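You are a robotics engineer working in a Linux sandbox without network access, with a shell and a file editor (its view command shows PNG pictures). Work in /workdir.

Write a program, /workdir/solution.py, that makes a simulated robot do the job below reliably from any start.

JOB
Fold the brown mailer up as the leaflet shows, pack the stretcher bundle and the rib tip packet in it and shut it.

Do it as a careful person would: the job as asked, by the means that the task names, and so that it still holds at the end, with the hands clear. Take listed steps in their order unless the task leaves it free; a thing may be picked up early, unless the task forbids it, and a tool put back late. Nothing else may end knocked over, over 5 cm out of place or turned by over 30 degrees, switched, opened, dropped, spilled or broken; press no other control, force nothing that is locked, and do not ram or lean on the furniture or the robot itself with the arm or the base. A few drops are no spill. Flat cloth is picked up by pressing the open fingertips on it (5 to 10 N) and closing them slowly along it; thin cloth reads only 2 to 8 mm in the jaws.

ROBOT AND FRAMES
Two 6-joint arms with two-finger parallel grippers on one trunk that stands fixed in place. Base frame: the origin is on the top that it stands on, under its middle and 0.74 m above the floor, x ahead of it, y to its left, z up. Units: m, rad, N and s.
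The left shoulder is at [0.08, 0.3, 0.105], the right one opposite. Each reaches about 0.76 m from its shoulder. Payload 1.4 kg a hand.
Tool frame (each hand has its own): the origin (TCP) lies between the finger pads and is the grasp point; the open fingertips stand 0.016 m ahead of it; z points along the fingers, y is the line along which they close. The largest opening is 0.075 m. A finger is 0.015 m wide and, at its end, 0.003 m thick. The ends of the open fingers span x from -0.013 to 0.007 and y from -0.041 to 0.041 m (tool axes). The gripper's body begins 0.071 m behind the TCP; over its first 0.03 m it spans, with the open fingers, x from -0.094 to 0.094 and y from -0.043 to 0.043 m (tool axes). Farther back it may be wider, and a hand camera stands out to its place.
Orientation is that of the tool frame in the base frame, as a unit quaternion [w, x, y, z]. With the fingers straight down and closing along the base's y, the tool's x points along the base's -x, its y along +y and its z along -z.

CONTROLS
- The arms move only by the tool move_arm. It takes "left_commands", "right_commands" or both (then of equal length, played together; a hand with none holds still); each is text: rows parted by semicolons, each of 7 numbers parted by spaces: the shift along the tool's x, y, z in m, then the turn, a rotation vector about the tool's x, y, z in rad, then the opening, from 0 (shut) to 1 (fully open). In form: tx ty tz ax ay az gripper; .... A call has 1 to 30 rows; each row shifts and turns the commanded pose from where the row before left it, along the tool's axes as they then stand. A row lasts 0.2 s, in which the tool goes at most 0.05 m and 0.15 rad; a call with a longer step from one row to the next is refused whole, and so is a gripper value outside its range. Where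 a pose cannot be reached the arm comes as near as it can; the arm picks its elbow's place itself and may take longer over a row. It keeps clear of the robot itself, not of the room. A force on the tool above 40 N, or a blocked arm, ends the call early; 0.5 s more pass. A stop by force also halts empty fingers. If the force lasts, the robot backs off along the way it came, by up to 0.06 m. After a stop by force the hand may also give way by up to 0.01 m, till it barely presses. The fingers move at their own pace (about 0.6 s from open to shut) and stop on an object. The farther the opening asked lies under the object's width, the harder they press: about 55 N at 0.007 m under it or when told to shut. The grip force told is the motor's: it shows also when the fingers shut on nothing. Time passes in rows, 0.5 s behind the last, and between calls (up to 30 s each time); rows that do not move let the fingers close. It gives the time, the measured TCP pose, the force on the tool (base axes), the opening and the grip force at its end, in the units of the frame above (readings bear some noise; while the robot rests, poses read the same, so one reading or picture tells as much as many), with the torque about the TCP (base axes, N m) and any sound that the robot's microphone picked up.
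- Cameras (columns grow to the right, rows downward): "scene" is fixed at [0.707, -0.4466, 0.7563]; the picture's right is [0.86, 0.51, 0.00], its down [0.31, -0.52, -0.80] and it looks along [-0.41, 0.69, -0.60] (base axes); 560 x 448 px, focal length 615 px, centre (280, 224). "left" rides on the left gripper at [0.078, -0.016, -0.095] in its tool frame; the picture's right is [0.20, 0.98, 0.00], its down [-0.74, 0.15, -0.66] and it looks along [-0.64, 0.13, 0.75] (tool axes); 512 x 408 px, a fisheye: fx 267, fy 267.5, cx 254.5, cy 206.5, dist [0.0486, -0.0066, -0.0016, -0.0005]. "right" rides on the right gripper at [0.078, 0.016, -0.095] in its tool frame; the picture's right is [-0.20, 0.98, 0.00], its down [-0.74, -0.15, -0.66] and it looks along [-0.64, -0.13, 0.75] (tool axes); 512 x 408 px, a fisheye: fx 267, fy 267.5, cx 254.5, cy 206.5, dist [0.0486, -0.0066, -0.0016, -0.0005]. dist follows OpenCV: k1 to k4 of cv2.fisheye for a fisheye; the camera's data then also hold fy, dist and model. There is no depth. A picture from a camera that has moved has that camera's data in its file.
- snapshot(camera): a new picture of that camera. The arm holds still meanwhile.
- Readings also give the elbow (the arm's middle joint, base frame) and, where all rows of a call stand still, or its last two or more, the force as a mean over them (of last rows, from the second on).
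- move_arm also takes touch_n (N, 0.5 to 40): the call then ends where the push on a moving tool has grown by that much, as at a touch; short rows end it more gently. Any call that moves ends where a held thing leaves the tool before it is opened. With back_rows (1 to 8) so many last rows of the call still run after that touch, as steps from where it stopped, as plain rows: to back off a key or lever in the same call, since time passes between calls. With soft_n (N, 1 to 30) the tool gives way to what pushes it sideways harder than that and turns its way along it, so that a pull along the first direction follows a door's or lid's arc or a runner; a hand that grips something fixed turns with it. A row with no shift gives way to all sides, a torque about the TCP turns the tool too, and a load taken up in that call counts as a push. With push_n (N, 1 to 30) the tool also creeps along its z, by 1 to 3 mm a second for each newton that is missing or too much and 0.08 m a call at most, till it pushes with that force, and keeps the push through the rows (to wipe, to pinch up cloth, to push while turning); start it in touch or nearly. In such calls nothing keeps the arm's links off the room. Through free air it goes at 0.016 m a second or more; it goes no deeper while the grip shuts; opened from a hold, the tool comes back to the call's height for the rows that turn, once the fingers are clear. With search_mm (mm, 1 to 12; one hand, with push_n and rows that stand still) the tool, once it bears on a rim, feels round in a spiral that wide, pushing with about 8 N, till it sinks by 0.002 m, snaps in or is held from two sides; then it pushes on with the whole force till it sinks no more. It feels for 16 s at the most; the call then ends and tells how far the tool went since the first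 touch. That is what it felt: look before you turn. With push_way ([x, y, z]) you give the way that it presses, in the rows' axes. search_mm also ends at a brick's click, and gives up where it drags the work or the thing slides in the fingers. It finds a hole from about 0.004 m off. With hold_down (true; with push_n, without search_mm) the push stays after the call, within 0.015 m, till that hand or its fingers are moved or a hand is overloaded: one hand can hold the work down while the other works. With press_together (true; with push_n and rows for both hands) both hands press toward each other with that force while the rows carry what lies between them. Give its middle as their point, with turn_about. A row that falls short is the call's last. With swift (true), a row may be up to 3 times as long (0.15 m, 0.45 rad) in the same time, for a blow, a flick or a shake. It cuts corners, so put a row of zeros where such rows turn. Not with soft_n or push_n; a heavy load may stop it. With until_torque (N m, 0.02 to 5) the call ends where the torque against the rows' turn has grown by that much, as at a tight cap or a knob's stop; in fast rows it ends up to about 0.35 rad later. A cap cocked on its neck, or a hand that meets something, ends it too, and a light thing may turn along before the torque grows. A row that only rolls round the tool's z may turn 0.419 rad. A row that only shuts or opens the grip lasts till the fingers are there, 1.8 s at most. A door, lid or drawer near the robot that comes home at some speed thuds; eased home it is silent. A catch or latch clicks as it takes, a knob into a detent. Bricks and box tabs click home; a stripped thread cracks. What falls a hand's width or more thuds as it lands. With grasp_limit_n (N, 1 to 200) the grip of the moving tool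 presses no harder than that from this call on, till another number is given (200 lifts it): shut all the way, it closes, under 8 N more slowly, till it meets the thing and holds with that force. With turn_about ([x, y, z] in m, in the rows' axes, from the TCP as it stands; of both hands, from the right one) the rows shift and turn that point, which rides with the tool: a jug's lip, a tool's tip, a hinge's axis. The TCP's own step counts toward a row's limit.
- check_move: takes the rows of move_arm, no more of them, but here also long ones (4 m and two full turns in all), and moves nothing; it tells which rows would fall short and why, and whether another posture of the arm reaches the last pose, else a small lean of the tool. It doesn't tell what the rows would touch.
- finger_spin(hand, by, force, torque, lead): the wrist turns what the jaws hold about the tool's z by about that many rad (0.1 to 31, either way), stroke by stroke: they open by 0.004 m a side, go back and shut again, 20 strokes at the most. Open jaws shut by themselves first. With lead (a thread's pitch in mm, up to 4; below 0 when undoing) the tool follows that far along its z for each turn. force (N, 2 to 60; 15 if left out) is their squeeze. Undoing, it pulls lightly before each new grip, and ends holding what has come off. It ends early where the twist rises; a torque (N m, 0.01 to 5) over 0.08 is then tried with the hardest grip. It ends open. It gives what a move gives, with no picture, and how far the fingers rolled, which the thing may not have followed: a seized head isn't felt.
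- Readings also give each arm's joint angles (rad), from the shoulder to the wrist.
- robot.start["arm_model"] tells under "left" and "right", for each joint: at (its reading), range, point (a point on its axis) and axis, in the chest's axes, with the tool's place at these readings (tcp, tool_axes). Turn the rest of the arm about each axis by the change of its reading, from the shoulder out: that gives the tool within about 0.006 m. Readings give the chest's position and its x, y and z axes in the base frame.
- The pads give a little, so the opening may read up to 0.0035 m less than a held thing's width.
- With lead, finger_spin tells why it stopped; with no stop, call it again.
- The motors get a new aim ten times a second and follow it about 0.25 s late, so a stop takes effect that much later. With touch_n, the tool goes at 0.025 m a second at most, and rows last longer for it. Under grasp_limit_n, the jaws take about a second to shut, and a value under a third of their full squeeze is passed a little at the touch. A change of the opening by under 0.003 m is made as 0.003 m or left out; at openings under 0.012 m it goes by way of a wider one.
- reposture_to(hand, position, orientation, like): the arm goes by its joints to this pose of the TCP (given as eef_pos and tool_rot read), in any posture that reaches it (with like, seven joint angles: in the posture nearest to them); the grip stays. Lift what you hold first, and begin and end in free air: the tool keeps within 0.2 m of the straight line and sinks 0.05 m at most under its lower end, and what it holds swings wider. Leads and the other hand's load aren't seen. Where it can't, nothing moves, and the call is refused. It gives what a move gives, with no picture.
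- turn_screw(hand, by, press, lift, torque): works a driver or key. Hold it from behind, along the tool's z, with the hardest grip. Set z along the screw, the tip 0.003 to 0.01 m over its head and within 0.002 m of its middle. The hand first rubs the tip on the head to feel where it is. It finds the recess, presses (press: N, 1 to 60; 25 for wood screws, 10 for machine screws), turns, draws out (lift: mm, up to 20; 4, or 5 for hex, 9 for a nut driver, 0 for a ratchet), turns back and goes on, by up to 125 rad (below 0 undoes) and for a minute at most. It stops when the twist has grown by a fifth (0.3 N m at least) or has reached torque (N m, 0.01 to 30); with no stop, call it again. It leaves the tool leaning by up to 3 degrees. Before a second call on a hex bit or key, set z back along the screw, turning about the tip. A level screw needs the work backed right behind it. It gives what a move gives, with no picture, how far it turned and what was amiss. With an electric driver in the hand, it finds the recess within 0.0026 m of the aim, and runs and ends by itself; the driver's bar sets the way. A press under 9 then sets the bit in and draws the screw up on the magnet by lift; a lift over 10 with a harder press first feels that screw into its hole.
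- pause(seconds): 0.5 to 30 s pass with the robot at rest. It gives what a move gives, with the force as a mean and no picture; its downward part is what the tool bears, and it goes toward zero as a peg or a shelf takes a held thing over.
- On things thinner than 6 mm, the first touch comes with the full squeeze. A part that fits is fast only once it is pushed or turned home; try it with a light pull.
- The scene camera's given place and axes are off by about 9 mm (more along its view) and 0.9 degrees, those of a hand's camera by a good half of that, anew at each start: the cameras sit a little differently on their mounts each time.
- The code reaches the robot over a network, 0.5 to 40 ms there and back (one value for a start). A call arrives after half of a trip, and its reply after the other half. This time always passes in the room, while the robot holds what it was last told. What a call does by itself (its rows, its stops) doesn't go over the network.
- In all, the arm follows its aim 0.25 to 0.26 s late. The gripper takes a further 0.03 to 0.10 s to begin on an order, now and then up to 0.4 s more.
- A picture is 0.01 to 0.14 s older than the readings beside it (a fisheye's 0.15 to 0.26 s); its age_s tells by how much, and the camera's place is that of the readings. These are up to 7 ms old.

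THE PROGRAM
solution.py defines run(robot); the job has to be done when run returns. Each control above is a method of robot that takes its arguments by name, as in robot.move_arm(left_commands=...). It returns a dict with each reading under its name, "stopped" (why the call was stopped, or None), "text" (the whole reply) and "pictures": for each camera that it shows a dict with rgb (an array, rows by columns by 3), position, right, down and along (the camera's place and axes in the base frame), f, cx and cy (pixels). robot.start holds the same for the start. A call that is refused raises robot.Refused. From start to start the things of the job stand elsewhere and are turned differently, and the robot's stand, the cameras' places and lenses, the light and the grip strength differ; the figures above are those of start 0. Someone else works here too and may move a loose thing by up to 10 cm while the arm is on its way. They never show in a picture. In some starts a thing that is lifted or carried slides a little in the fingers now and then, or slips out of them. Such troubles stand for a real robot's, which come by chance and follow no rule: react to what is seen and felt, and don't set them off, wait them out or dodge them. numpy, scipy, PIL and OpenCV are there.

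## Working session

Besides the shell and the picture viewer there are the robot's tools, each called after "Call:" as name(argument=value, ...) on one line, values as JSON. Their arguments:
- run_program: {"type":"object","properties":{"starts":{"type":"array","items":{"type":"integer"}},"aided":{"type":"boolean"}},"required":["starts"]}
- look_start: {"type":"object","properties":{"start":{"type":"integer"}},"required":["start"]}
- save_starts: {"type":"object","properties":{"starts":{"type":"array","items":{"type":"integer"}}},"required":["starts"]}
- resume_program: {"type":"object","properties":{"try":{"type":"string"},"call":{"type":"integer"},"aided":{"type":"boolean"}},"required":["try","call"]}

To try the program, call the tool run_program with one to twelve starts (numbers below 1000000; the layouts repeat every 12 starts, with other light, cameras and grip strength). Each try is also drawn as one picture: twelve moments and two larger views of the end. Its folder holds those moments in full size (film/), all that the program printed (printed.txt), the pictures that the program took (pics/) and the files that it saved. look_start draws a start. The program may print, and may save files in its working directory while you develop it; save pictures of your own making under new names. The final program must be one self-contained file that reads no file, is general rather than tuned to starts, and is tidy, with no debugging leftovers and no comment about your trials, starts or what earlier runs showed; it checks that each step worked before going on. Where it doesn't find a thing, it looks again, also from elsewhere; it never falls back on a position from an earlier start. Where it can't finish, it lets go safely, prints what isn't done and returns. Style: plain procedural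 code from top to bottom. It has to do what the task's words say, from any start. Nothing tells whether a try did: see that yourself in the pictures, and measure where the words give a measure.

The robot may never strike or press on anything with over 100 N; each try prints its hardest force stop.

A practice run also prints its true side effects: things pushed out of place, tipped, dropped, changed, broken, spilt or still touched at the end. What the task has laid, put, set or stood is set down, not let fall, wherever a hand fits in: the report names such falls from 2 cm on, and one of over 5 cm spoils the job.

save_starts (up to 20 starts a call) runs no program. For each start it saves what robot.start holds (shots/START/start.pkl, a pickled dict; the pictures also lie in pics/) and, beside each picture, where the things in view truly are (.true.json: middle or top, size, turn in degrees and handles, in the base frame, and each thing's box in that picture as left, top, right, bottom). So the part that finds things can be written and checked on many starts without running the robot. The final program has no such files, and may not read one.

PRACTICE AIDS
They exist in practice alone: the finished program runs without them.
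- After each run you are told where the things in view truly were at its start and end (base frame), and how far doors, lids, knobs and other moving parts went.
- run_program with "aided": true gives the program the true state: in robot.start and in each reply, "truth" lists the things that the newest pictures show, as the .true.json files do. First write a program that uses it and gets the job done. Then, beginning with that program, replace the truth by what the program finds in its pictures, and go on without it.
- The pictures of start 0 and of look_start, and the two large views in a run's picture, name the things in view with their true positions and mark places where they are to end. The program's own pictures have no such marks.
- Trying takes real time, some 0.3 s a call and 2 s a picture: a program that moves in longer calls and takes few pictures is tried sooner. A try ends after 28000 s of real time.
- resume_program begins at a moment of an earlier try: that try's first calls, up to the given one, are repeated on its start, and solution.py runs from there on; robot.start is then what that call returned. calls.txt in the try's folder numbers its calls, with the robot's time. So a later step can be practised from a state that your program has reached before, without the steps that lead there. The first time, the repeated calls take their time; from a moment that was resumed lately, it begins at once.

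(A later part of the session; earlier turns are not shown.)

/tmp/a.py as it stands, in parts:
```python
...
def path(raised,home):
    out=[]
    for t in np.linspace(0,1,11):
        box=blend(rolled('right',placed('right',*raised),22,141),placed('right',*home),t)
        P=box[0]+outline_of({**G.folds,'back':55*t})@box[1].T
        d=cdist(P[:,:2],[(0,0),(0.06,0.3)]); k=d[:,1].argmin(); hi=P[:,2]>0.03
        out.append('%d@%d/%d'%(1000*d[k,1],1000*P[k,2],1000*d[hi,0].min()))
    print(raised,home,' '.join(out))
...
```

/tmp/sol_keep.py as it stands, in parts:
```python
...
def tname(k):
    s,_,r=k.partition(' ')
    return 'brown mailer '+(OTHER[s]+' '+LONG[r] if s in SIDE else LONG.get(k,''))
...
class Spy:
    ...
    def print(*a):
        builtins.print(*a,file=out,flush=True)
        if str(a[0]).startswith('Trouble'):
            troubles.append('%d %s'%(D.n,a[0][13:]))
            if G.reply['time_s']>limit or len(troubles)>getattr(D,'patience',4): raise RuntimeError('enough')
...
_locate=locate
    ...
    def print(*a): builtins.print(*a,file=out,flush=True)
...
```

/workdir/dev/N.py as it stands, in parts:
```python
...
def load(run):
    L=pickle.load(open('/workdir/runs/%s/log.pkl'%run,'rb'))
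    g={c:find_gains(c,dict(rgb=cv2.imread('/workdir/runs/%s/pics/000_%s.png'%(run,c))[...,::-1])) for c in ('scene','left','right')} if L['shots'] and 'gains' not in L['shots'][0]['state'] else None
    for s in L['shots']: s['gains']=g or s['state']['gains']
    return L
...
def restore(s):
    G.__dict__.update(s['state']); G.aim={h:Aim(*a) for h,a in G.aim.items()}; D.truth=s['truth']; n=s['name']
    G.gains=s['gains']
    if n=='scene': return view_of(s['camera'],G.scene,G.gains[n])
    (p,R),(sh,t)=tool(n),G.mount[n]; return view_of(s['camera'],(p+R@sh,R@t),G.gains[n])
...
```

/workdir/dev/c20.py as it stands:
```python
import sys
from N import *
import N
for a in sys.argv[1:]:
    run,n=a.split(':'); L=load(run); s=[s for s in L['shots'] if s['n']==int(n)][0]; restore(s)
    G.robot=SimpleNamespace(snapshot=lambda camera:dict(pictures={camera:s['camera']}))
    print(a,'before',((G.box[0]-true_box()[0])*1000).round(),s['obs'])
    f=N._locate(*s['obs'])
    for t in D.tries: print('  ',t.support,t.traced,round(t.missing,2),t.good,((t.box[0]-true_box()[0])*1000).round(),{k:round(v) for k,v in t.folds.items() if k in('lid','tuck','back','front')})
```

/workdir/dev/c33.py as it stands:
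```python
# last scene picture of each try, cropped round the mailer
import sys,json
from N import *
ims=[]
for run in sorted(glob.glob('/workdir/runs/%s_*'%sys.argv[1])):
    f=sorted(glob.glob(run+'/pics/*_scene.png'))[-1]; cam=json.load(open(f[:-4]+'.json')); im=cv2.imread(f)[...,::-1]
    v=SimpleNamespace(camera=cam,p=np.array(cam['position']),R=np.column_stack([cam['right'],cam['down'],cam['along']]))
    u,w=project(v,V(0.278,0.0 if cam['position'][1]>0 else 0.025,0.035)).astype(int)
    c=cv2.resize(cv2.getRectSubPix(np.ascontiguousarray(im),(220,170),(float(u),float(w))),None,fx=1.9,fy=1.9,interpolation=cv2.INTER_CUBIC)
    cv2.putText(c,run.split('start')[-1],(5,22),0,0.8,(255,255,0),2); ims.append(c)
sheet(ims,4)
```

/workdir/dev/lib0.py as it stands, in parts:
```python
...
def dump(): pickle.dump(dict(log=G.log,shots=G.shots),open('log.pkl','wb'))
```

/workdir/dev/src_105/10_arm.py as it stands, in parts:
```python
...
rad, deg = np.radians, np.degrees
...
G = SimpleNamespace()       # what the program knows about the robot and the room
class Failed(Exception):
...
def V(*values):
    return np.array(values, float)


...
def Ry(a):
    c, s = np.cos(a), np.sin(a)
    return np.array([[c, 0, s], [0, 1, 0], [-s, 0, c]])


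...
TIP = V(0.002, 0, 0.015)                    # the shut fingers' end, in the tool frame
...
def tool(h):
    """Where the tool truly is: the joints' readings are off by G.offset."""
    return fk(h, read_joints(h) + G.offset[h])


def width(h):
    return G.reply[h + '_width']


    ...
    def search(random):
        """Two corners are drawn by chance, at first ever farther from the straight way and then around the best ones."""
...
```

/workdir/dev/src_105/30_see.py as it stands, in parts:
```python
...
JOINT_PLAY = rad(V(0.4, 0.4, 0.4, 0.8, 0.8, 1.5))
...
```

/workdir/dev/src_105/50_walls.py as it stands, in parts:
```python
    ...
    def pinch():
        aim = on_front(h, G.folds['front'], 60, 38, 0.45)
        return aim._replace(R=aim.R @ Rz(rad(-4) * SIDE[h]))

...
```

```bash
cd /workdir/dev && python3 c33.py 105; tail -22 ../runs/105_start243/calls.txt | cut -c1-200
```

```text
362 854.7 s move_arm
363 856.0 s move_arm
364 857.3 s move_arm
365 859.1 s move_arm
366 859.1 s snapshot
367 862.0 s move_arm
368 863.3 s move_arm
369 864.6 s move_arm
370 865.7 s move_arm
371 866.6 s move_arm
372 868.3 s move_arm
373 870.0 s move_arm
374 871.9 s move_arm
375 873.1 s move_arm
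376 873.8 s move_arm
377 874.6 s move_arm
378 875.3 s move_arm
379 878.6 s move_arm
380 884.8 s move_arm
381 888.3 s pause
382 888.3 s snapshot
383 890.6 s snapshot
```

View /workdir/pics/m.png

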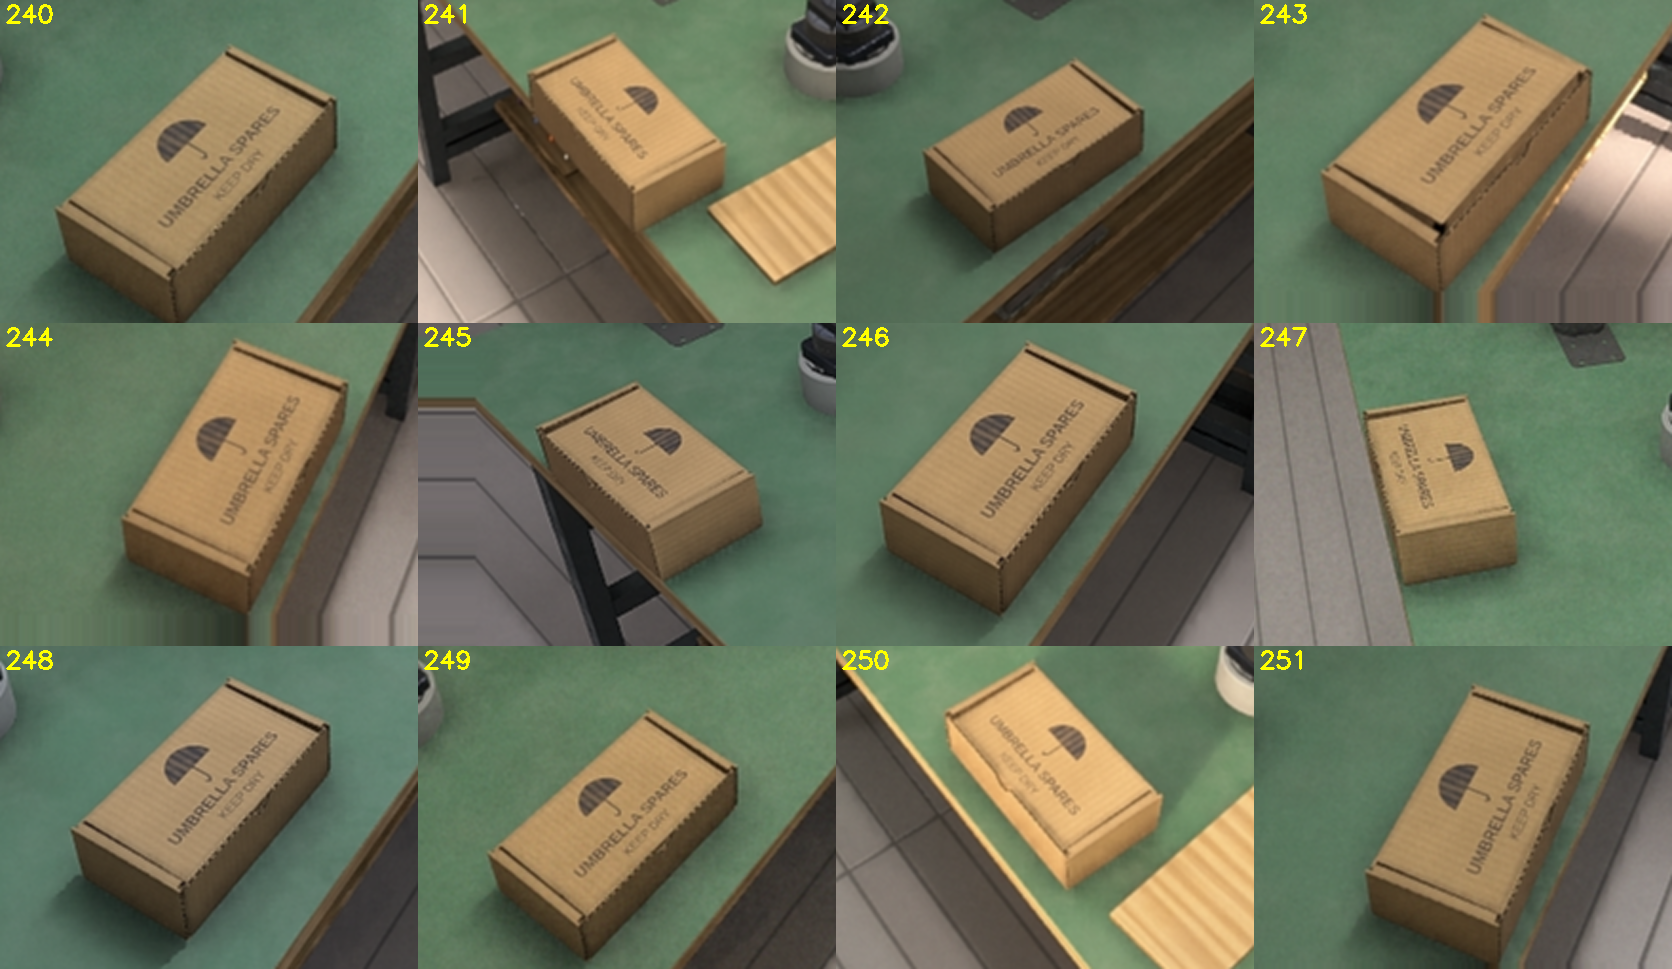

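```bash
cd /workdir && dev/mk dev/x0.py && tail -4 solution.py
```

```text
def linger():
    G.reply=G.robot.pause(seconds=30); look('scene')
def run(robot): practice(robot,extra=[linger])
D.patience=4
```

Call:
run_program(starts=[243], aided=true)

```text
start 243: the program ran to its end; ended at 1017 s after 451 calls; force stops 0; side effects: none; picture: runs/106_start243/film.png
truly, at the start (base frame, m): brown mailer middle [0.202, 0.228, 0.002], turned 82.0 degrees; stretcher bundle middle [0.144, 0.534, 0.018], turned -124.0 degrees; brown mailer inside top [0.198, 0.228, 0.003], turned 82.0 degrees; rib tip packet middle [0.228, 0.649, 0.019], turned 147.0 degrees; brown mailer right front ear middle [0.302, 0.337, 0.002], turned to -0.0 degrees (shut 90.0, open 0.0); brown mailer front wall middle [0.286, 0.216, 0.002], turned to 0.0 degrees (shut 90.0, open 0.0); brown mailer right outer wall middle [0.22, 0.359, 0.002], turned to -0.0 degrees (shut 90.0, open 0.0); brown mailer right wall top middle [0.225, 0.394, 0.002], turned to 0.0 degrees (shut 90.0, open 0.0); brown mailer right inner wall middle [0.229, 0.428, 0.002], turned to 0.0 degrees (shut 90.0, open 0.0); brown mailer left front ear middle [0.269, 0.096, 0.002], turned to -0.0 degrees (shut 90.0, open 0.0); brown mailer right back ear middle [0.135, 0.36, 0.002], turned to 0.0 degrees (shut 90.0, open 0.0); brown mailer back wall middle [0.117, 0.24, 0.002], turned to -0.0 degrees (shut 90.0, open 0.0); brown mailer left outer wall middle [0.184, 0.097, 0.002], turned to -0.0 degrees (shut 90.0, open 0.0); brown mailer left wall top middle [0.179, 0.062, 0.002], turned to 0.0 degrees (shut 90.0, open 0.0); brown mailer left back ear middle [0.102, 0.119, 0.002], turned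 to 0.0 degrees (shut 90.0, open 0.0); brown mailer left inner wall middle [0.174, 0.028, 0.002], turned to 0.0 degrees (shut 90.0, open 0.0)
truly, at the end (base frame, m): brown mailer middle [0.125, 0.104, 0.002], turned 43.0 degrees; stretcher bundle middle [0.141, 0.074, 0.012], turned 44.0 degrees; brown mailer inside top [0.122, 0.107, 0.003], turned 43.0 degrees; rib tip packet middle [0.135, 0.133, 0.013], turned -142.0 degrees; goods board middle [0.17, 0.57, 0.005], turned 144.0 degrees; brown mailer right wall top middle [0.197, 0.17, 0.065], turned to 80.8 degrees (shut 90.0, open 0.0); brown mailer right outer wall middle [0.199, 0.173, 0.033], turned to 89.6 degrees (shut 90.0, open 0.0); brown mailer right lid wing middle [0.194, 0.163, 0.076], turned to 88.5 degrees (shut 90.0, open 0.0); brown mailer right inner wall middle [0.194, 0.168, 0.035], turned to 98.5 degrees (shut 90.0, open 0.0); brown mailer back wall middle [0.089, 0.144, 0.033], turned to 91.2 degrees (shut 90.0, open 0.0); brown mailer lid middle [0.118, 0.112, 0.095], turned to 53.6 degrees (shut 90.0, open 0.0)
truly, parts that move: brown mailer right front ear turns from 90 (shut) to 0 (open) degrees: -0 at the start, -27.6 to 172 on the way, 89.5 at the end; brown mailer front wall turns from 90 (shut) to 0 (open) degrees: 0 at the start, -2.9 to 147.8 on the way, 90.9 at the end; brown mailer right outer wall turns from 90 (shut) to 0 (open) degrees: -0 at the start, -0.7 to 90.4 on the way, 89.6 at the end; brown mailer right wall top turns from 90 (shut) to 0 (open) degrees: 0 at the start, 0 to 99.5 on the way, 80.8 at the end; brown mailer right inner wall turns from 90 (shut) to 0 (open) degrees: 0 at the start, 0 to 110.7 on the way, 98.5 at the end; brown mailer left front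 ear turns from 90 (shut) to 0 (open) degrees: -0 at the start, -27.6 to 172 on the way, 89.5 at the end; brown mailer right back ear turns from 90 (shut) to 0 (open) degrees: 0 at the start, -2.9 to 172 on the way, 89.5 at the end; brown mailer back wall turns from 90 (shut) to 0 (open) degrees: -0 at the start, -0.3 to 143.8 on the way, 91.2 at the end
FAILED in the lid: Failed('the lid does not stay shut') 451 ['385 the lid: the lid does not stay shut.', '407 the lid: the lid does not stay shut.', '429 the lid: the lid does not stay shut.', '451 the lid: the lid does not stay shut.']
```

```bash
cd /workdir; grep -A52 "== 12" runs/106_start243/log.txt | cut -c1-190; grep -B60 "== 12" runs/106_start243/log.txt | grep -E "==| [SLR] |tuck" | cut -c1-200; head -5 runs/106_start243/log.txt | cut -c1-200
```

```text
351 == 12 the right wing done t=815 box 274,3,0 th 18 |fw=90 bw=89 lt=56? Lfe=90 Lbe=90? Low=90 Lwt=80 Liw=99 Llw=88 Rfe=90 Rbe=90? Row=90 Rwt=83 Riw=97 Rlw=89?
   place [0. 0. 0.] 0 0
   353 S 330/356 m0.08 moved 3 err [4 1 0] 0.5 
   357 S 393/430 m0.08 moved 1 err [5 0 0] 0.5 
   359 R 159/207 m0.01 moved 6 err [1 5 0] -1.0  dq [-0.2 -0.5 -0.5 -1.1  0.5 -0.6]
360 arc box 268,32,0 th -3 |bw=91 l=8 lt=83 | r tip [-27 -12 165] err [ 0  3 11] 2deg w56.5
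361 follow [0. 0. 0.] box 268,32,0 th -3 |l=16 lt=92 | r tip [-11 -11 156] err [4 4 5] 3deg w51.7
   lid angle 15 r 83
362 follow [-0.8 -0.5 -0.1] box 268,32,0 th -3 |l=24 lt=94 | r tip [ -1 -11 149] err [5 4 4] 3deg w51.7
   lid angle 23 r 81
363 follow [-1.8 -1.3  0.1] box 268,32,0 th -3 |l=30 lt=98 | r tip [  7 -11 141] err [6 4 4] 3deg w51.7
   lid angle 29 r 79
364 follow [-2.9 -1.9  0.3] box 235,22,0 th -9 |l=49 lt=90 | r tip [  0 -28 114] err [ -7 -12 -14] 4deg w51.7
   lid angle 32 r 55
365 follow [-2.4 -0.7  1.7] box 235,22,0 th -9 |l=53 | r tip [  3 -26 108] err [ -8 -10 -12] 4deg w51.7
   lid angle 37 r 55
366 follow [-1.7  0.3  3. ] box 233,23,0 th -8 |lt=86 | r tip [  7 -19 107] err [-8 -4 -5] 2deg w51.7
   lid angle 40 r 58
367 follow [-0.7  0.5  3.7] box 231,24,0 th -8 |l=59 lt=80 | r tip [ 13 -16 101] err [-6 -1 -2] 1deg w49.8
   lid angle 46 r 60
   368 S 180/204 m0.06 moved 36 err [4 0 0] 0.4 l-10 lt-90
369 follow [0. 0. 0.] box 205,20,0 th -13 |l=72 lt=74 | r tip [ 20 -23  84] err [  0  -7 -15] 3deg w47.9
   lid angle 64 r 57
370 follow [-0.5 -1.   4.1] box 197,23,0 th -16 |lt=73 | r tip [ 16 -22  85] err [-5 -6 -7] 2deg w47.9
   lid angle 60 r 55
371 follow [ 0.2 -0.5  5.2] box 196,23,0 th -15 | | r tip [ 18 -20  81] err [-5 -5 -2] 1deg w47.9
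   lid angle 63 r 58
372 follow [1.  0.4 5.3] box 195,24,0 th -15 |l=74 | r tip [ 20 -18  77] err [-5 -3 -1] 1deg w47.9
   lid angle 67 r 58
373 follow [1.8 0.7 5.4] box 195,25,0 th -15 | | r tip [ 21 -16  74] err [-4 -1  0] 0deg w47.9
   lid angle 69 r 60
374 follow [0. 0. 0.] box 195,25,0 th -15 |l=85 lt=57 | r tip [ 23 -22  61] err [ -3  -6 -14] 3deg w47.9
   lid angle 82 r 57
375 follow [ 0.4 -0.6  3.7] box 195,25,0 th -15 |l=83 | r tip [ 28 -21  69] err [-1 -5 -8] 3deg w51.0
   lid angle 78 r 59
376 follow [ 0.4 -0.6  5.5] box 195,25,0 th -15 | | r tip [ 34 -17  75] err [-1 -2 -3] 1deg w58.0
   lid angle 76 r 62
377 follow [ 0.4 -0.6  6. ] box 194,25,0 th -15 |l=85 | r tip [ 36 -16  76] err [-4 -1 -3] 2deg w66.1
   lid angle 79 r 58
378 follow [ 1.  -0.8  6.4] box 194,25,0 th -15 |lt=51 | r tip [ 38 -17  75] err [-5 -2  4] 1deg w70.2
   lid angle 80 r 58
379 follow [2.4 1.1 3.8] box 194,26,0 th -15 |l=87 lt=40 | r tip [ 39 -16  72] err [-4 -1  7] 1deg w70.3
   lid angle 83 r 59
380 follow [ 4.2  3.7 -0.1] box 194,26,0 th -15 |lt=39 | r tip [ 39 -17  71] err [-5 -2  6] 1deg w70.3
   lid angle 85 r 58
381 follow [ 4.5  4.6 -2.8] box 194,26,0 th -15 |lt=36 | r tip [ 36 -17  66] err [-7 -2  1] 2deg w70.2
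   lid angle 89 r 55
   385 S 294/309 m0.01 moved 37 err [ 4 -1  0] 0.1 lt+46
Trouble with the lid: the lid does not stay shut.
385 FAILED box 194,26,0 th -15 |fw=91? bw=91? l=53? lt=44? Lfe=90? Lbe=90? Low=90 Lwt=80 Liw=99 Llw=88 Rfe=90? Rbe=90? Row=90? Rwt=83? Riw=97? Rlw=89? | l tip [-84 484 115] err [-1 -4  0] 1d
   388 S 310/348 m0.02 moved 1 err [ 5 -1  0] 0.1 lt+9
   390 R 131/144 m0.04 moved 7 err [6 5 0] 1.0 lt+4 dq [-0.1 -0.3 -0.1 -0.  -0.4 -0.1]
391 arc box 184,29,0 th -18 |lt=58 | r tip [ 12 -18 124] err [-1 -3 -4] 2deg w56.1
   249 S 252/335 m0.01 moved 7 err [6 0 0] 0.7 
249 == 7 the left side wall done t=605 box 245,-39,0 th -7 |fw=89? bw=89? l=-2? Lfe=90? Lbe=90? Low=90? Lwt=80? Liw=99? Rfe=90 Rbe=90 Row=90 Rwt=82 Riw=97
   252 L 199/265 m0.01 moved 4 err [ 4 -3  0] -0.5  dq [-0.2  0.1  0.  -0.5 -0.1  0.3]
   256 S 241/288 m0.01 moved 5 err [4 0 0] 0.4 
   260 S 308/372 m0.01 moved 1 err [5 0 0] 0.7 
   272 L 125/154 m0.10 moved 1 err [3 0 0] 0.8  dq [-0.  -0.3 -0.2  0.5  0.2  0.7]
   281 S 310/375 m0.05 moved 2 err [5 0 0] 0.6 
281 == 8 the first good done t=674 box 260,1,0 th -15 |fw=89? bw=89? Lfe=90 Lbe=90 Low=90 Lwt=80 Liw=99 Rfe=90 Rbe=90? Row=90 Rwt=82 Riw=97
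   293 L 39/46 m0.11 moved 2 err [ 4 -2  0] 0.5  dq [-0.1 -0.1 -0.   0.1  0.1  0.1]
   301 S 307/375 m0.06 moved 1 err [5 0 0] 0.9 
301 == 9 the second good done t=707 box 260,0,0 th -15 |fw=89? bw=89? Lfe=90? Lbe=90 Low=90 Lwt=80 Liw=99 Rfe=90 Rbe=90 Row=90 Rwt=82 Riw=97
   303 L 152/189 m0.10 moved 6 err [ 2 -5  0] 0.9  dq [-0.2 -0.1 -0.2 -0.4 -0.3  0. ]
   308 R 142/173 m0.01 moved 2 err [ 2 -4  0] 1.4  dq [-0.1 -0.1 -0.1  0.1  0.4  0. ]
310 tuck box 266,3,0 th -11 |l=3 lt=25 | r tip [-50 -36 202] err [-8 -1  5] 1deg w65.8
   tuck angle 70 r 42
   tuck angle 91 r 44
   tuck angle 101 r 42
   tuck angle 112 r 54
   320 S 348/403 m0.07 moved 5 err [5 0 0] 0.7 
320 == 10 the tuck flap done t=744 box 260,1,0 th -14 |fw=89? bw=90? lt=57? Lfe=90? Lbe=90? Low=90 Lwt=80 Liw=99 Rfe=90 Rbe=90 Row=90 Rwt=82 Riw=97
   322 R 202/270 m0.04 moved 8 err [2 8 0] -0.1  dq [-0.3 -0.5 -0.4 -0.2 -0.5  1.7]
   326 S 292/332 m0.07 moved 3 err [4 0 0] 0.8 
   328 L 165/181 m0.05 moved 3 err [ 2 -2  0] 0.7  dq [-0.1 -0.1 -0.1 -0.1 -0.4 -0.1]
   334 S 259/283 m0.08 moved 3 err [4 0 0] 1.0 Llw+3
334 == 11 the left wing done t=774 box 265,-1,0 th -19 |fw=90 bw=90 lt=57? Lfe=90 Lbe=90? Low=90 Lwt=80 Liw=99 Llw=88? Rfe=90 Rbe=90? Row=90 Rwt=83 Riw=97
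   339 L 189/239 m0.02 moved 3 err [ 2 -3  0] 0.6  dq [-0.1  0.1  0.   0.3  0.2  0.8]
   343 S 182/235 m0.09 moved 9 err [4 2 0] 0.9 
   345 R 213/235 m0.05 moved 19 err [-13  10   0] 1.0  dq [-0.  -0.1 -0.1  0.2 -0.2 -0.6]
   351 S 226/272 m0.09 moved 20 err [4 1 0] 1.2 
351 == 12 the right wing done t=815 box 274,3,0 th 18 |fw=90 bw=89 lt=56? Lfe=90 Lbe=90? Low=90 Lwt=80 Liw=99 Llw=88 Rfe=90 Rbe=90? Row=90 Rwt=83 Riw=97 Rlw=89?
   est err mm [-9.4 -0.4  0. ] deg [0.  0.  0.8]
edge 0.347 right {'left': 50, 'right': 50} [[-0.7, -0.5, 1.4, 0.6, -1.1, -0.8], [0.9, 0.3, 1.3, -0.8, 0.4, -1.8]]
54 == start done t=113 box 193,228,0 th -8 |
   place [0. 0. 0.] 0 0
drag 0.144 39.0
```

```bash
cd /workdir/dev && python3 c20.py 106_start243:359; cat c4.py; python3 c4.py 106_start243:359 106_start243:322 106_start243:368 106_start243:390
```

```text
106_start243:359 before [5. 0. 0.] ('right', ('tuck',), False)
   159 207 0.01 True [ 1.  5. -0.] {'front': 88, 'back': 89, 'lid': 0, 'tuck': 59}
   173 213 0.01 True [-2.  6. -0.] {'front': 88, 'back': 90, 'lid': 0, 'tuck': 60}
   92 130 0.06 True [36. 96.  0.] {'front': 86, 'back': 87, 'lid': 0, 'tuck': 56}
import sys
from N import *
import N
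ims=[]
for a in sys.argv[1:]:
    run,n=a.split(':'); L=load(run); s=[s for s in L['shots'] if s['n']==int(n)][0]; restore(s)
    G.robot=SimpleNamespace(snapshot=lambda camera:dict(pictures={camera:s['camera']}))
    f=N._locate(*s['obs']); h=s['name']
    if h in SIDE and f: G.offset[h]=G.offset[h]+f.offset
    ims.append(overlay(look(h),G.box,f.folds if f else G.folds,1.5))
    if f: print(a,{k:round(v) for k,v in f.folds.items() if k in('lid','tuck','back')},{k:round(v) for k,v in true_folds().items() if k in('lid','tuck','back')})
sheet(ims,2,size=(612,768))
106_start243:359 {'back': 89, 'lid': 0, 'tuck': 59} {'back': 89, 'lid': -1, 'tuck': 56}
106_start243:322 {'back': 91, 'lid': 0, 'tuck': 60} {'back': 90, 'lid': 0, 'tuck': 57}
106_start243:368 {'back': 88, 'lid': 49, 'tuck': -11} {'back': 91, 'lid': 59, 'tuck': 80}
106_start243:390 {'back': 89, 'lid': 56, 'tuck': 48} {'back': 91, 'lid': 53, 'tuck': 44}
```

View /workdir/pics/m.png

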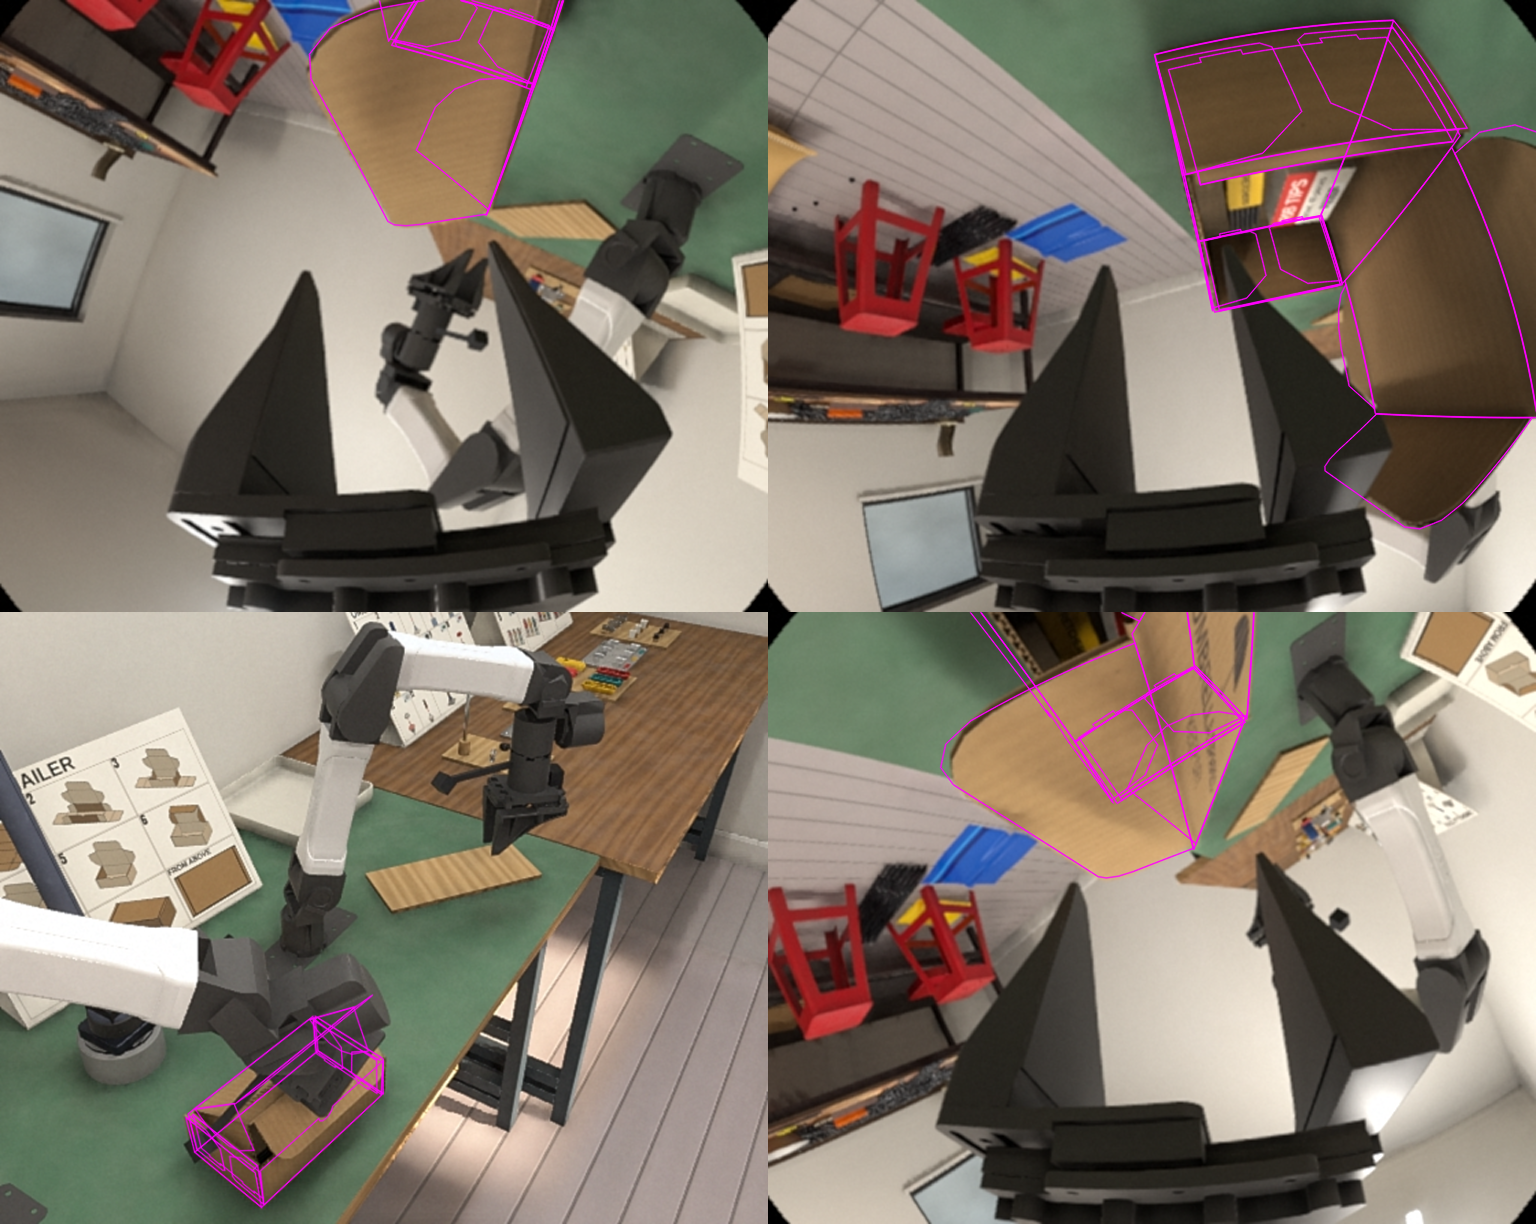

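```bash
cd /workdir/dev && cat > c36.py <<'E'
# error of the believed hand place in the pinch, from the true lid and flap angles
import sys,os,re
from N import *
rows=[]
for pat in sys.argv[1:]:
  for d in sorted(glob.glob('/workdir/runs/%s*'%pat)):
    if not os.path.exists(d+'/log.pkl'): continue
    L=pickle.load(open(d+'/log.pkl','rb')); txt=open(d+'/log.txt').read()
    m=re.search(r'^(\d+) arc .*\| ([lr]) tip',txt,re.M)
    if not m: continue
    n=int(m[1]); h={'l':'left','r':'right'}[m[2]]
    s0=[s for s in L['shots'] if s['n']<n and s['name']==h][-1]; s1=[s for s in L['shots'] if s['n']>n][0]
    res=[]
    for s in (s0,s1):
        c,B=s['state']['box']; off=s['state']['offset'][h]; errs=[]
        for e in L['log']:
            if n+1<=e['n']<=n+3:
                G.reply=e['r']; G.offset={h:off}; p,R=tool(h); T=e['truth']; l,t=T[tname('lid')]['now'],T[tname('tuck')]['now']
                sg=np.sign(B[:,0]@R[:,1])
                f,r=(1000*B.T@(p+R@(TIP+k*sg*width(h)/2*Y)-c) for k in (1,-1))
                nl=-Ry(rad(l))@X; nt=-Ry(rad(l+t))@X; cr=V(-54,0,64.5)+105*Ry(rad(l))@Z
                errs.append(np.linalg.solve([nl[[0,2]],nt[[0,2]]],[(r-cr)@nl-1.5,(f-cr)@nt-1.5]))
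        res.append(np.mean(errs,0))
    rows.append(np.r_[res[0],res[1]]); print(os.path.basename(d)[:12].ljust(13),'unsighted',res[0].round(1),'sighted',res[1].round(1),flush=True)
rows=np.array(rows); print(np.median(rows,0).round(1),rows.std(0).round(1))
E
python3 c36.py 106 101 100 095
```

```text
106_start243  unsighted [-7.6  2.7] sighted [ 2.9 12.3]
101_start221  unsighted [ 6.1 -0.2] sighted [6.2 4.9]
101_start228  unsighted [ 3.  -2.1] sighted [7.5 1.5]
101_start229  unsighted [5.5 1.1] sighted [5.8 0.7]
101_start230  unsighted [ 2.8 -1.9] sighted [9.7 3.7]
101_start231  unsighted [-4.2  0.5] sighted [1.9 8.6]
101_start232  unsighted [ 1.5 -1.8] sighted [7.6 1.2]
101_start233  unsighted [6.6 0.3] sighted [7.5 4.7]
101_start234  unsighted [4.4 0.4] sighted [5.7 0.6]
101_start235  unsighted [ 2.1 -1.7] sighted [5.5 0.9]
101_start236  unsighted [ 3.3 -1.2] sighted [8.4 3. ]
101_start237  unsighted [ 2.3 -1.4] sighted [7.7 2.2]
101_start238  unsighted [2.3 2.7] sighted [13.5  4.2]
100_start216  unsighted [ 0.5 -2.7] sighted [3.8 0.7]
100_start217  unsighted [-0.4  1.7] sighted [4.8 1.1]
100_start218  unsighted [ 2.3 -1.9] sighted [7.  2.4]
100_start219  unsighted [ 3.9 -2.1] sighted [7.  4.5]
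100_start220  unsighted [ 2.9 -2. ] sighted [7.3 3.8]
100_start222  unsighted [5.4 0.4] sighted [4.5 1.5]
100_start223  unsighted [0.2 0.7] sighted [10.6  7.2]
100_start224  unsighted [ 4.8 -0.6] sighted [7.8 1.8]
100_start225  unsighted [ 2.9 -0.2] sighted [10.8  2.9]
100_start226  unsighted [4.4 1.5] sighted [6.1 2.7]
100_start227  unsighted [ 6.2 -0.8] sighted [6.4 2.4]
095_start120  unsighted [ 1.3 -2.9] sighted [6.7 3.6]
095_start121  unsighted [1.9 3.2] sighted [11.9  5.7]
095_start122  unsighted [ 2.1 -1.7] sighted [6.1 3.3]
095_start126  unsighted [6.2 1.2] sighted [5.2 2.4]
095_start127  unsighted [ 5.8 -1.2] sighted [7.3 2.7]
095_start130  unsighted [2.8 1.2] sighted [4.8 2.6]
095_start131  unsighted [ 4.1 -1.1] sighted [4.5 1.4]
095_start133  unsighted [2.8 2.5] sighted [4.1 3. ]
095_start142  unsighted [2.1 0.7] sighted [3.6 1.7]
095_start65   unsighted [4.9 0.1] sighted [4.1 2.5]
095_start70   unsighted [3.6 0.6] sighted [7.7 2. ]
095_start97   unsighted [-13.5   2.1] sighted [-13.3   2.1]
[ 2.8 -0.   6.3  2.5] [3.9 1.6 4.1 2.3]
```

```bash
cd /workdir/dev && cat > c37.py <<'E'
import sys,os,re
from N import *
import N
if not os.path.exists('/tmp/pinch.pkl'):
  data=[]
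  for pat in ('106','101','100','095'):
    for d in sorted(glob.glob('/workdir/runs/%s*'%pat)):
        if not os.path.exists(d+'/log.pkl'): continue
        L=load(os.path.basename(d)); txt=open(d+'/log.txt').read()
        m=re.search(r'^(\d+) arc .*\| ([lr]) tip',txt,re.M)
        if not m: continue
        n=int(m[1]); h={'l':'left','r':'right'}[m[2]]
        data.append((os.path.basename(d),h,[s for s in L['shots'] if s['n']<n and s['name']==h][-1],[e for e in L['log'] if n+1<=e['n']<=n+3]))
  pickle.dump(data,open('/tmp/pinch.pkl','wb'))
data=pickle.load(open('/tmp/pinch.pkl','rb'))
def err(h,es):
    c,B=G.box; errs=[]
    for e in es:
        G.reply=e['r']; p,R=tool(h); T=e['truth']; l,t=T[tname('lid')]['now'],T[tname('tuck')]['now']
        sg=np.sign(B[:,0]@R[:,1])
        f,r=(1000*B.T@(p+R@(TIP+k*sg*width(h)/2*Y)-c) for k in (1,-1))
        nl=-Ry(rad(l))@X; nt=-Ry(rad(l+t))@X; cr=V(-54,0,64.5)+105*Ry(rad(l))@Z
        errs.append(np.linalg.solve([nl[[0,2]],nt[[0,2]]],[(r-cr)@nl-1.5,(f-cr)@nt-1.5]))
    return np.mean(errs,0)
JP=N.JOINT_PLAY.copy()
def variant(k=1,names=('tuck',)):
    N.JOINT_PLAY=JP*k; out=[]
    for run,h,s,es in data:
        restore(s); G.offset=dict(G.offset); G.folds=dict(G.folds); G.robot=SimpleNamespace(snapshot=lambda camera:dict(pictures={camera:s['camera']}))
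        f=N._locate(h,names,False)
        if f: G.offset[h]=G.offset[h]+f.offset
        out.append(err(h,es))
    return np.array(out)
if __name__=='__main__':
    R=[variant(1),variant(0.5),variant(0.25),variant(1,()),variant(0.5,())]
    for i,d in enumerate(data): print(d[0][:12].ljust(13),*('%5.1f %5.1f |'%tuple(r[i]) for r in R))
    print('median       ',*('%5.1f %5.1f |'%tuple(np.median(r,0)) for r in R)); print('sd           ',*('%5.1f %5.1f |'%tuple(r.std(0)) for r in R))
E
time python3 c37.py
```

```text
106_start243    2.9  12.3 |   3.3   5.6 |   4.3   3.4 |   3.1  13.0 |   3.5   9.3 |
101_start221    6.2   4.9 |   5.3   2.2 |   4.5   0.4 |   6.3   5.0 |   5.9   3.7 |
101_start228    7.5   1.5 |   9.0  -0.8 |  10.1  -1.7 |   8.7   6.6 |   9.1   2.0 |
101_start229    5.8   0.7 |   6.1   0.8 |   6.4   0.9 |   5.8   1.0 |   6.2   0.9 |
101_start230    7.1   4.8 |   8.8   0.0 |   9.5  -1.4 |   7.4   4.9 |   9.1   2.1 |
101_start231    1.9   8.6 |   2.2   3.1 |   4.4   0.7 |   1.9   8.8 |   2.8   5.8 |
101_start232    5.5   2.0 |   5.7   0.6 |   5.9  -1.2 |   5.6   2.1 |   5.8   1.1 |
101_start233    7.5   4.7 |   8.0   2.9 |   7.9   1.3 |   7.6   5.2 |   8.1   3.7 |
101_start234    5.7   0.6 |   6.0   0.5 |   6.3   0.4 |   5.8   0.4 |   5.8   0.2 |
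101_start235    5.5   0.9 |   5.8  -0.1 |   5.9  -1.2 |   5.3   0.2 |   5.6  -0.4 |
101_start236    8.4   3.0 |   8.6   1.1 |   9.3  -0.6 |   8.5   3.2 |   9.7   1.9 |
101_start237    7.7   2.2 |   8.2   0.7 |   8.3  -0.8 |   7.6   1.6 |   8.2   0.8 |
101_start238    8.5   5.5 |   9.1   4.5 |  13.7   3.0 |   8.5   5.5 |   9.2   4.7 |
100_start216    3.8   0.7 |   3.8  -1.1 |   3.6  -2.3 |   3.7   0.1 |   3.9  -0.9 |
100_start217    4.8   1.1 |   5.6   1.3 |   6.1   1.5 |   5.1   0.1 |   5.8   0.6 |
100_start218    7.0   2.4 |   7.3   0.2 |   7.5  -1.4 |   7.1   2.7 |   8.2   1.2 |
100_start219    7.0   4.5 |   6.5   0.4 |   6.6  -1.4 |   6.8   4.4 |   7.5   2.3 |
100_start220    7.3   3.8 |   8.0   1.4 |   9.4  -1.0 |   7.3   3.9 |   7.9   2.3 |
100_start222    4.5   1.5 |   4.6   1.1 |   4.4   0.6 |   4.5   1.6 |   4.6   1.3 |
100_start223   10.6   7.2 |  11.5   4.1 |  12.4   1.6 |  10.5   6.2 |  11.6   4.5 |
100_start224    7.8   1.8 |   8.6   1.0 |   8.7  -0.1 |   7.8   1.9 |   8.5   1.1 |
100_start225    7.8   4.1 |   8.7   2.1 |   9.4   0.5 |   7.7   3.4 |   8.6   2.3 |
100_start226    6.1   2.7 |   6.7   2.3 |   6.9   1.9 |   6.2   2.8 |   6.7   2.4 |
100_start227    6.4   2.4 |   6.3   0.8 |   5.9  -0.3 |   6.8   2.9 |   6.9   1.8 |
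095_start120    6.7   3.6 |   6.3   0.2 |   6.4  -2.2 |   7.2   4.8 |   7.5   2.5 |
095_start121    9.2   6.3 |  11.4   5.3 |  12.4   4.2 |   9.3   6.3 |  11.5   5.3 |
095_start122    6.1   3.3 |   6.5   1.7 |   6.0  -1.0 |   6.2   3.9 |   6.7   2.3 |
095_start126    5.2   2.4 |   5.0   2.0 |   4.8   1.6 |   5.5   3.1 |   5.4   2.6 |
095_start127    7.3   2.7 |   6.3   0.4 |   6.2  -0.7 |   7.5   3.2 |   7.5   2.2 |
095_start130    4.8   2.6 |   5.4   2.0 |   5.8   1.6 |   4.9   2.2 |   5.4   1.9 |
095_start131    4.5   1.4 |   4.6   0.6 |   4.6  -0.4 |   4.6   1.9 |   4.6   0.9 |
095_start133    4.1   3.0 |   4.8   2.6 |   5.6   2.5 |   4.1   2.7 |   4.9   2.5 |
095_start142    3.6   1.7 |   4.0   1.3 |   4.2   1.0 |   3.7   1.3 |   4.0   1.1 |
095_start65     4.1   2.5 |   3.6   1.1 |   3.1   0.5 |   4.3   3.0 |   4.2   2.2 |
095_start70     7.7   2.0 |   8.5   1.6 |   9.0   1.0 |   7.8   1.7 |   8.4   1.3 |
095_start97    17.5   5.2 |   9.0   4.6 |  10.0   3.5 |  17.4   4.5 |  17.7   4.1 |
median          6.3   2.6 |   6.3   1.2 |   6.4   0.4 |   6.6   3.0 |   6.8   2.1 |
sd              2.6   2.4 |   2.2   1.6 |   2.6   1.6 |   2.6   2.5 |   2.8   1.9 |
real	2m29.625s
user	2m27.514s
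sys	0m1.453s
```

```bash
cd /workdir && cat > solution.py <<'E'
def run(robot):
    for t in robot.start.get('truth') or []:
        if any(k in t['name'] for k in ('lid','tuck','front wall')) or t['name']=='brown mailer': print(t['name'],t.get('now'),t.get('centre'))
    print(robot.start['right_width'],robot.start['right_eef_pos'])
E
sed -n 350,384p runs/105_start243/calls.txt | tr '\n' ';'; sed -n 350,386p runs/106_start243/calls.txt | tr '\n' ';'
```

```text
350 824.2 s move_arm;351 824.2 s snapshot;352 827.0 s move_arm;353 828.2 s move_arm;354 836.0 s move_arm;355 836.0 s snapshot;356 845.1 s move_arm;357 845.1 s snapshot;358 849.6 s move_arm;359 850.7 s move_arm;360 852.1 s move_arm;361 853.4 s move_arm;362 854.7 s move_arm;363 856.0 s move_arm;364 857.3 s move_arm;365 859.1 s move_arm;366 859.1 s snapshot;367 862.0 s move_arm;368 863.3 s move_arm;369 864.6 s move_arm;370 865.7 s move_arm;371 866.6 s move_arm;372 868.3 s move_arm;373 870.0 s move_arm;374 871.9 s move_arm;375 873.1 s move_arm;376 873.8 s move_arm;377 874.6 s move_arm;378 875.3 s move_arm;379 878.6 s move_arm;380 884.8 s move_arm;381 888.3 s pause;382 888.3 s snapshot;383 890.6 s snapshot;350 814.6 s move_arm;351 814.6 s snapshot;352 818.9 s move_arm;353 818.9 s snapshot;354 820.9 s move_arm;355 822.2 s move_arm;356 829.3 s move_arm;357 829.3 s snapshot;358 837.0 s move_arm;359 837.0 s snapshot;360 841.0 s move_arm;361 842.1 s move_arm;362 843.5 s move_arm;363 844.8 s move_arm;364 846.2 s move_arm;365 847.5 s move_arm;366 848.9 s move_arm;367 850.7 s move_arm;368 850.7 s snapshot;369 854.1 s move_arm;370 855.4 s move_arm;371 856.8 s move_arm;372 857.9 s move_arm;373 858.8 s move_arm;374 859.9 s move_arm;375 861.7 s move_arm;376 863.5 s move_arm;377 865.6 s move_arm;378 866.8 s move_arm;379 867.5 s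 move_arm;380 868.2 s move_arm;381 868.9 s move_arm;382 872.2 s move_arm;383 877.4 s move_arm;384 880.9 s pause;385 880.9 s snapshot;386 883.2 s reposture_to;
```

Call:
resume_program(try="105_start243", call=378, aided=true)

```text
start 243: the program ran to its end; ended at 875 s after 0 calls; force stops 0; side effects: spares box lid is still touched; spares box front is still touched; picture: runs/107_start243/film.png
truly, at the start (base frame, m): brown mailer middle [0.202, 0.228, 0.002], turned 82.0 degrees; stretcher bundle middle [0.144, 0.534, 0.018], turned -124.0 degrees; brown mailer inside top [0.198, 0.228, 0.003], turned 82.0 degrees; rib tip packet middle [0.228, 0.649, 0.019], turned 147.0 degrees; brown mailer right front ear middle [0.302, 0.337, 0.002], turned to -0.0 degrees (shut 90.0, open 0.0); brown mailer front wall middle [0.286, 0.216, 0.002], turned to 0.0 degrees (shut 90.0, open 0.0); brown mailer right outer wall middle [0.22, 0.359, 0.002], turned to -0.0 degrees (shut 90.0, open 0.0); brown mailer right wall top middle [0.225, 0.394, 0.002], turned to 0.0 degrees (shut 90.0, open 0.0); brown mailer right inner wall middle [0.229, 0.428, 0.002], turned to 0.0 degrees (shut 90.0, open 0.0); brown mailer left front ear middle [0.269, 0.096, 0.002], turned to -0.0 degrees (shut 90.0, open 0.0); brown mailer right back ear middle [0.135, 0.36, 0.002], turned to 0.0 degrees (shut 90.0, open 0.0); brown mailer back wall middle [0.117, 0.24, 0.002], turned to -0.0 degrees (shut 90.0, open 0.0); brown mailer left outer wall middle [0.184, 0.097, 0.002], turned to -0.0 degrees (shut 90.0, open 0.0); brown mailer left wall top middle [0.179, 0.062, 0.002], turned to 0.0 degrees (shut 90.0, open 0.0); brown mailer left back ear middle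 [0.102, 0.119, 0.002], turned to 0.0 degrees (shut 90.0, open 0.0); brown mailer left inner wall middle [0.174, 0.028, 0.002], turned to 0.0 degrees (shut 90.0, open 0.0)
truly, at the end (base frame, m): brown mailer middle [0.288, 0.035, 0.002], turned 88.0 degrees; brown mailer inside top [0.284, 0.035, 0.003], turned 88.0 degrees; brown mailer lid middle [0.287, 0.035, 0.062], turned to 91.3 degrees (shut 90.0, open 0.0); brown mailer tuck flap middle [0.339, 0.034, 0.032], turned to 88.2 degrees (shut 90.0, open 0.0); brown mailer front wall middle [0.344, 0.033, 0.033], turned to 86.0 degrees (shut 90.0, open 0.0); brown mailer left wall top middle [0.284, -0.062, 0.065], turned to 81.4 degrees (shut 90.0, open 0.0); brown mailer left lid wing middle [0.283, -0.054, 0.039], turned to 89.1 degrees (shut 90.0, open 0.0); brown mailer left inner wall middle [0.284, -0.059, 0.035], turned to 97.8 degrees (shut 90.0, open 0.0); brown mailer left front ear middle [0.317, -0.063, 0.033], turned to 89.5 degrees (shut 90.0, open 0.0); brown mailer left outer wall middle [0.284, -0.066, 0.033], turned to 89.6 degrees (shut 90.0, open 0.0); brown mailer back wall middle [0.234, 0.037, 0.033], turned to 91.2 degrees (shut 90.0, open 0.0); brown mailer right wall top middle [0.291, 0.133, 0.065], turned to 80.8 degrees (shut 90.0, open 0.0); brown mailer right inner wall middle [0.291, 0.129, 0.035], turned to 98.4 degrees (shut 90.0, open 0.0); brown mailer right front ear middle [0.323, 0.132, 0.033], turned to 89.5 degrees (shut 90.0, open 0.0); brown mailer right outer wall middle [0.291, 0.136, 0.033], turned to 89.6 degrees (shut 90.0, open 0.0); goods board middle [0.17, 0.57, 0.005], turned 144.0 degrees
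truly, parts that move: brown mailer right front ear turns from 90 (shut) to 0 (open) degrees: -0 at the start, -26.7 to 172 on the way, 89.5 at the end; brown mailer front wall turns from 90 (shut) to 0 (open) degrees: 0 at the start, -2.9 to 147.5 on the way, 86 at the end; brown mailer right outer wall turns from 90 (shut) to 0 (open) degrees: -0 at the start, -1 to 90.4 on the way, 89.6 at the end; brown mailer right wall top turns from 90 (shut) to 0 (open) degrees: 0 at the start, 0 to 99.5 on the way, 80.8 at the end; brown mailer right inner wall turns from 90 (shut) to 0 (open) degrees: 0 at the start, 0 to 109.9 on the way, 98.4 at the end; brown mailer left front ear turns from 90 (shut) to 0 (open) degrees: -0 at the start, -26.7 to 172 on the way, 89.5 at the end; brown mailer right back ear turns from 90 (shut) to 0 (open) degrees: 0 at the start, -3.8 to 172 on the way, 89.5 at the end; brown mailer back wall turns from 90 (shut) to 0 (open) degrees: -0 at the start, -0.2 to 143.4 on the way, 91.2 at the end
brown mailer None [0.288, 0.035, 0.002]
brown mailer lid 91.3 [0.287, 0.035, 0.062]
brown mailer tuck flap 88.2 [0.339, 0.034, 0.032]
brown mailer front wall 86.0 [0.344, 0.033, 0.033]
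brown mailer left lid wing 89.1 [0.283, -0.054, 0.039]
brown mailer right lid wing 89.1 [0.29, 0.125, 0.039]
0.0698 [0.3067, 0.0074, 0.0782]
```

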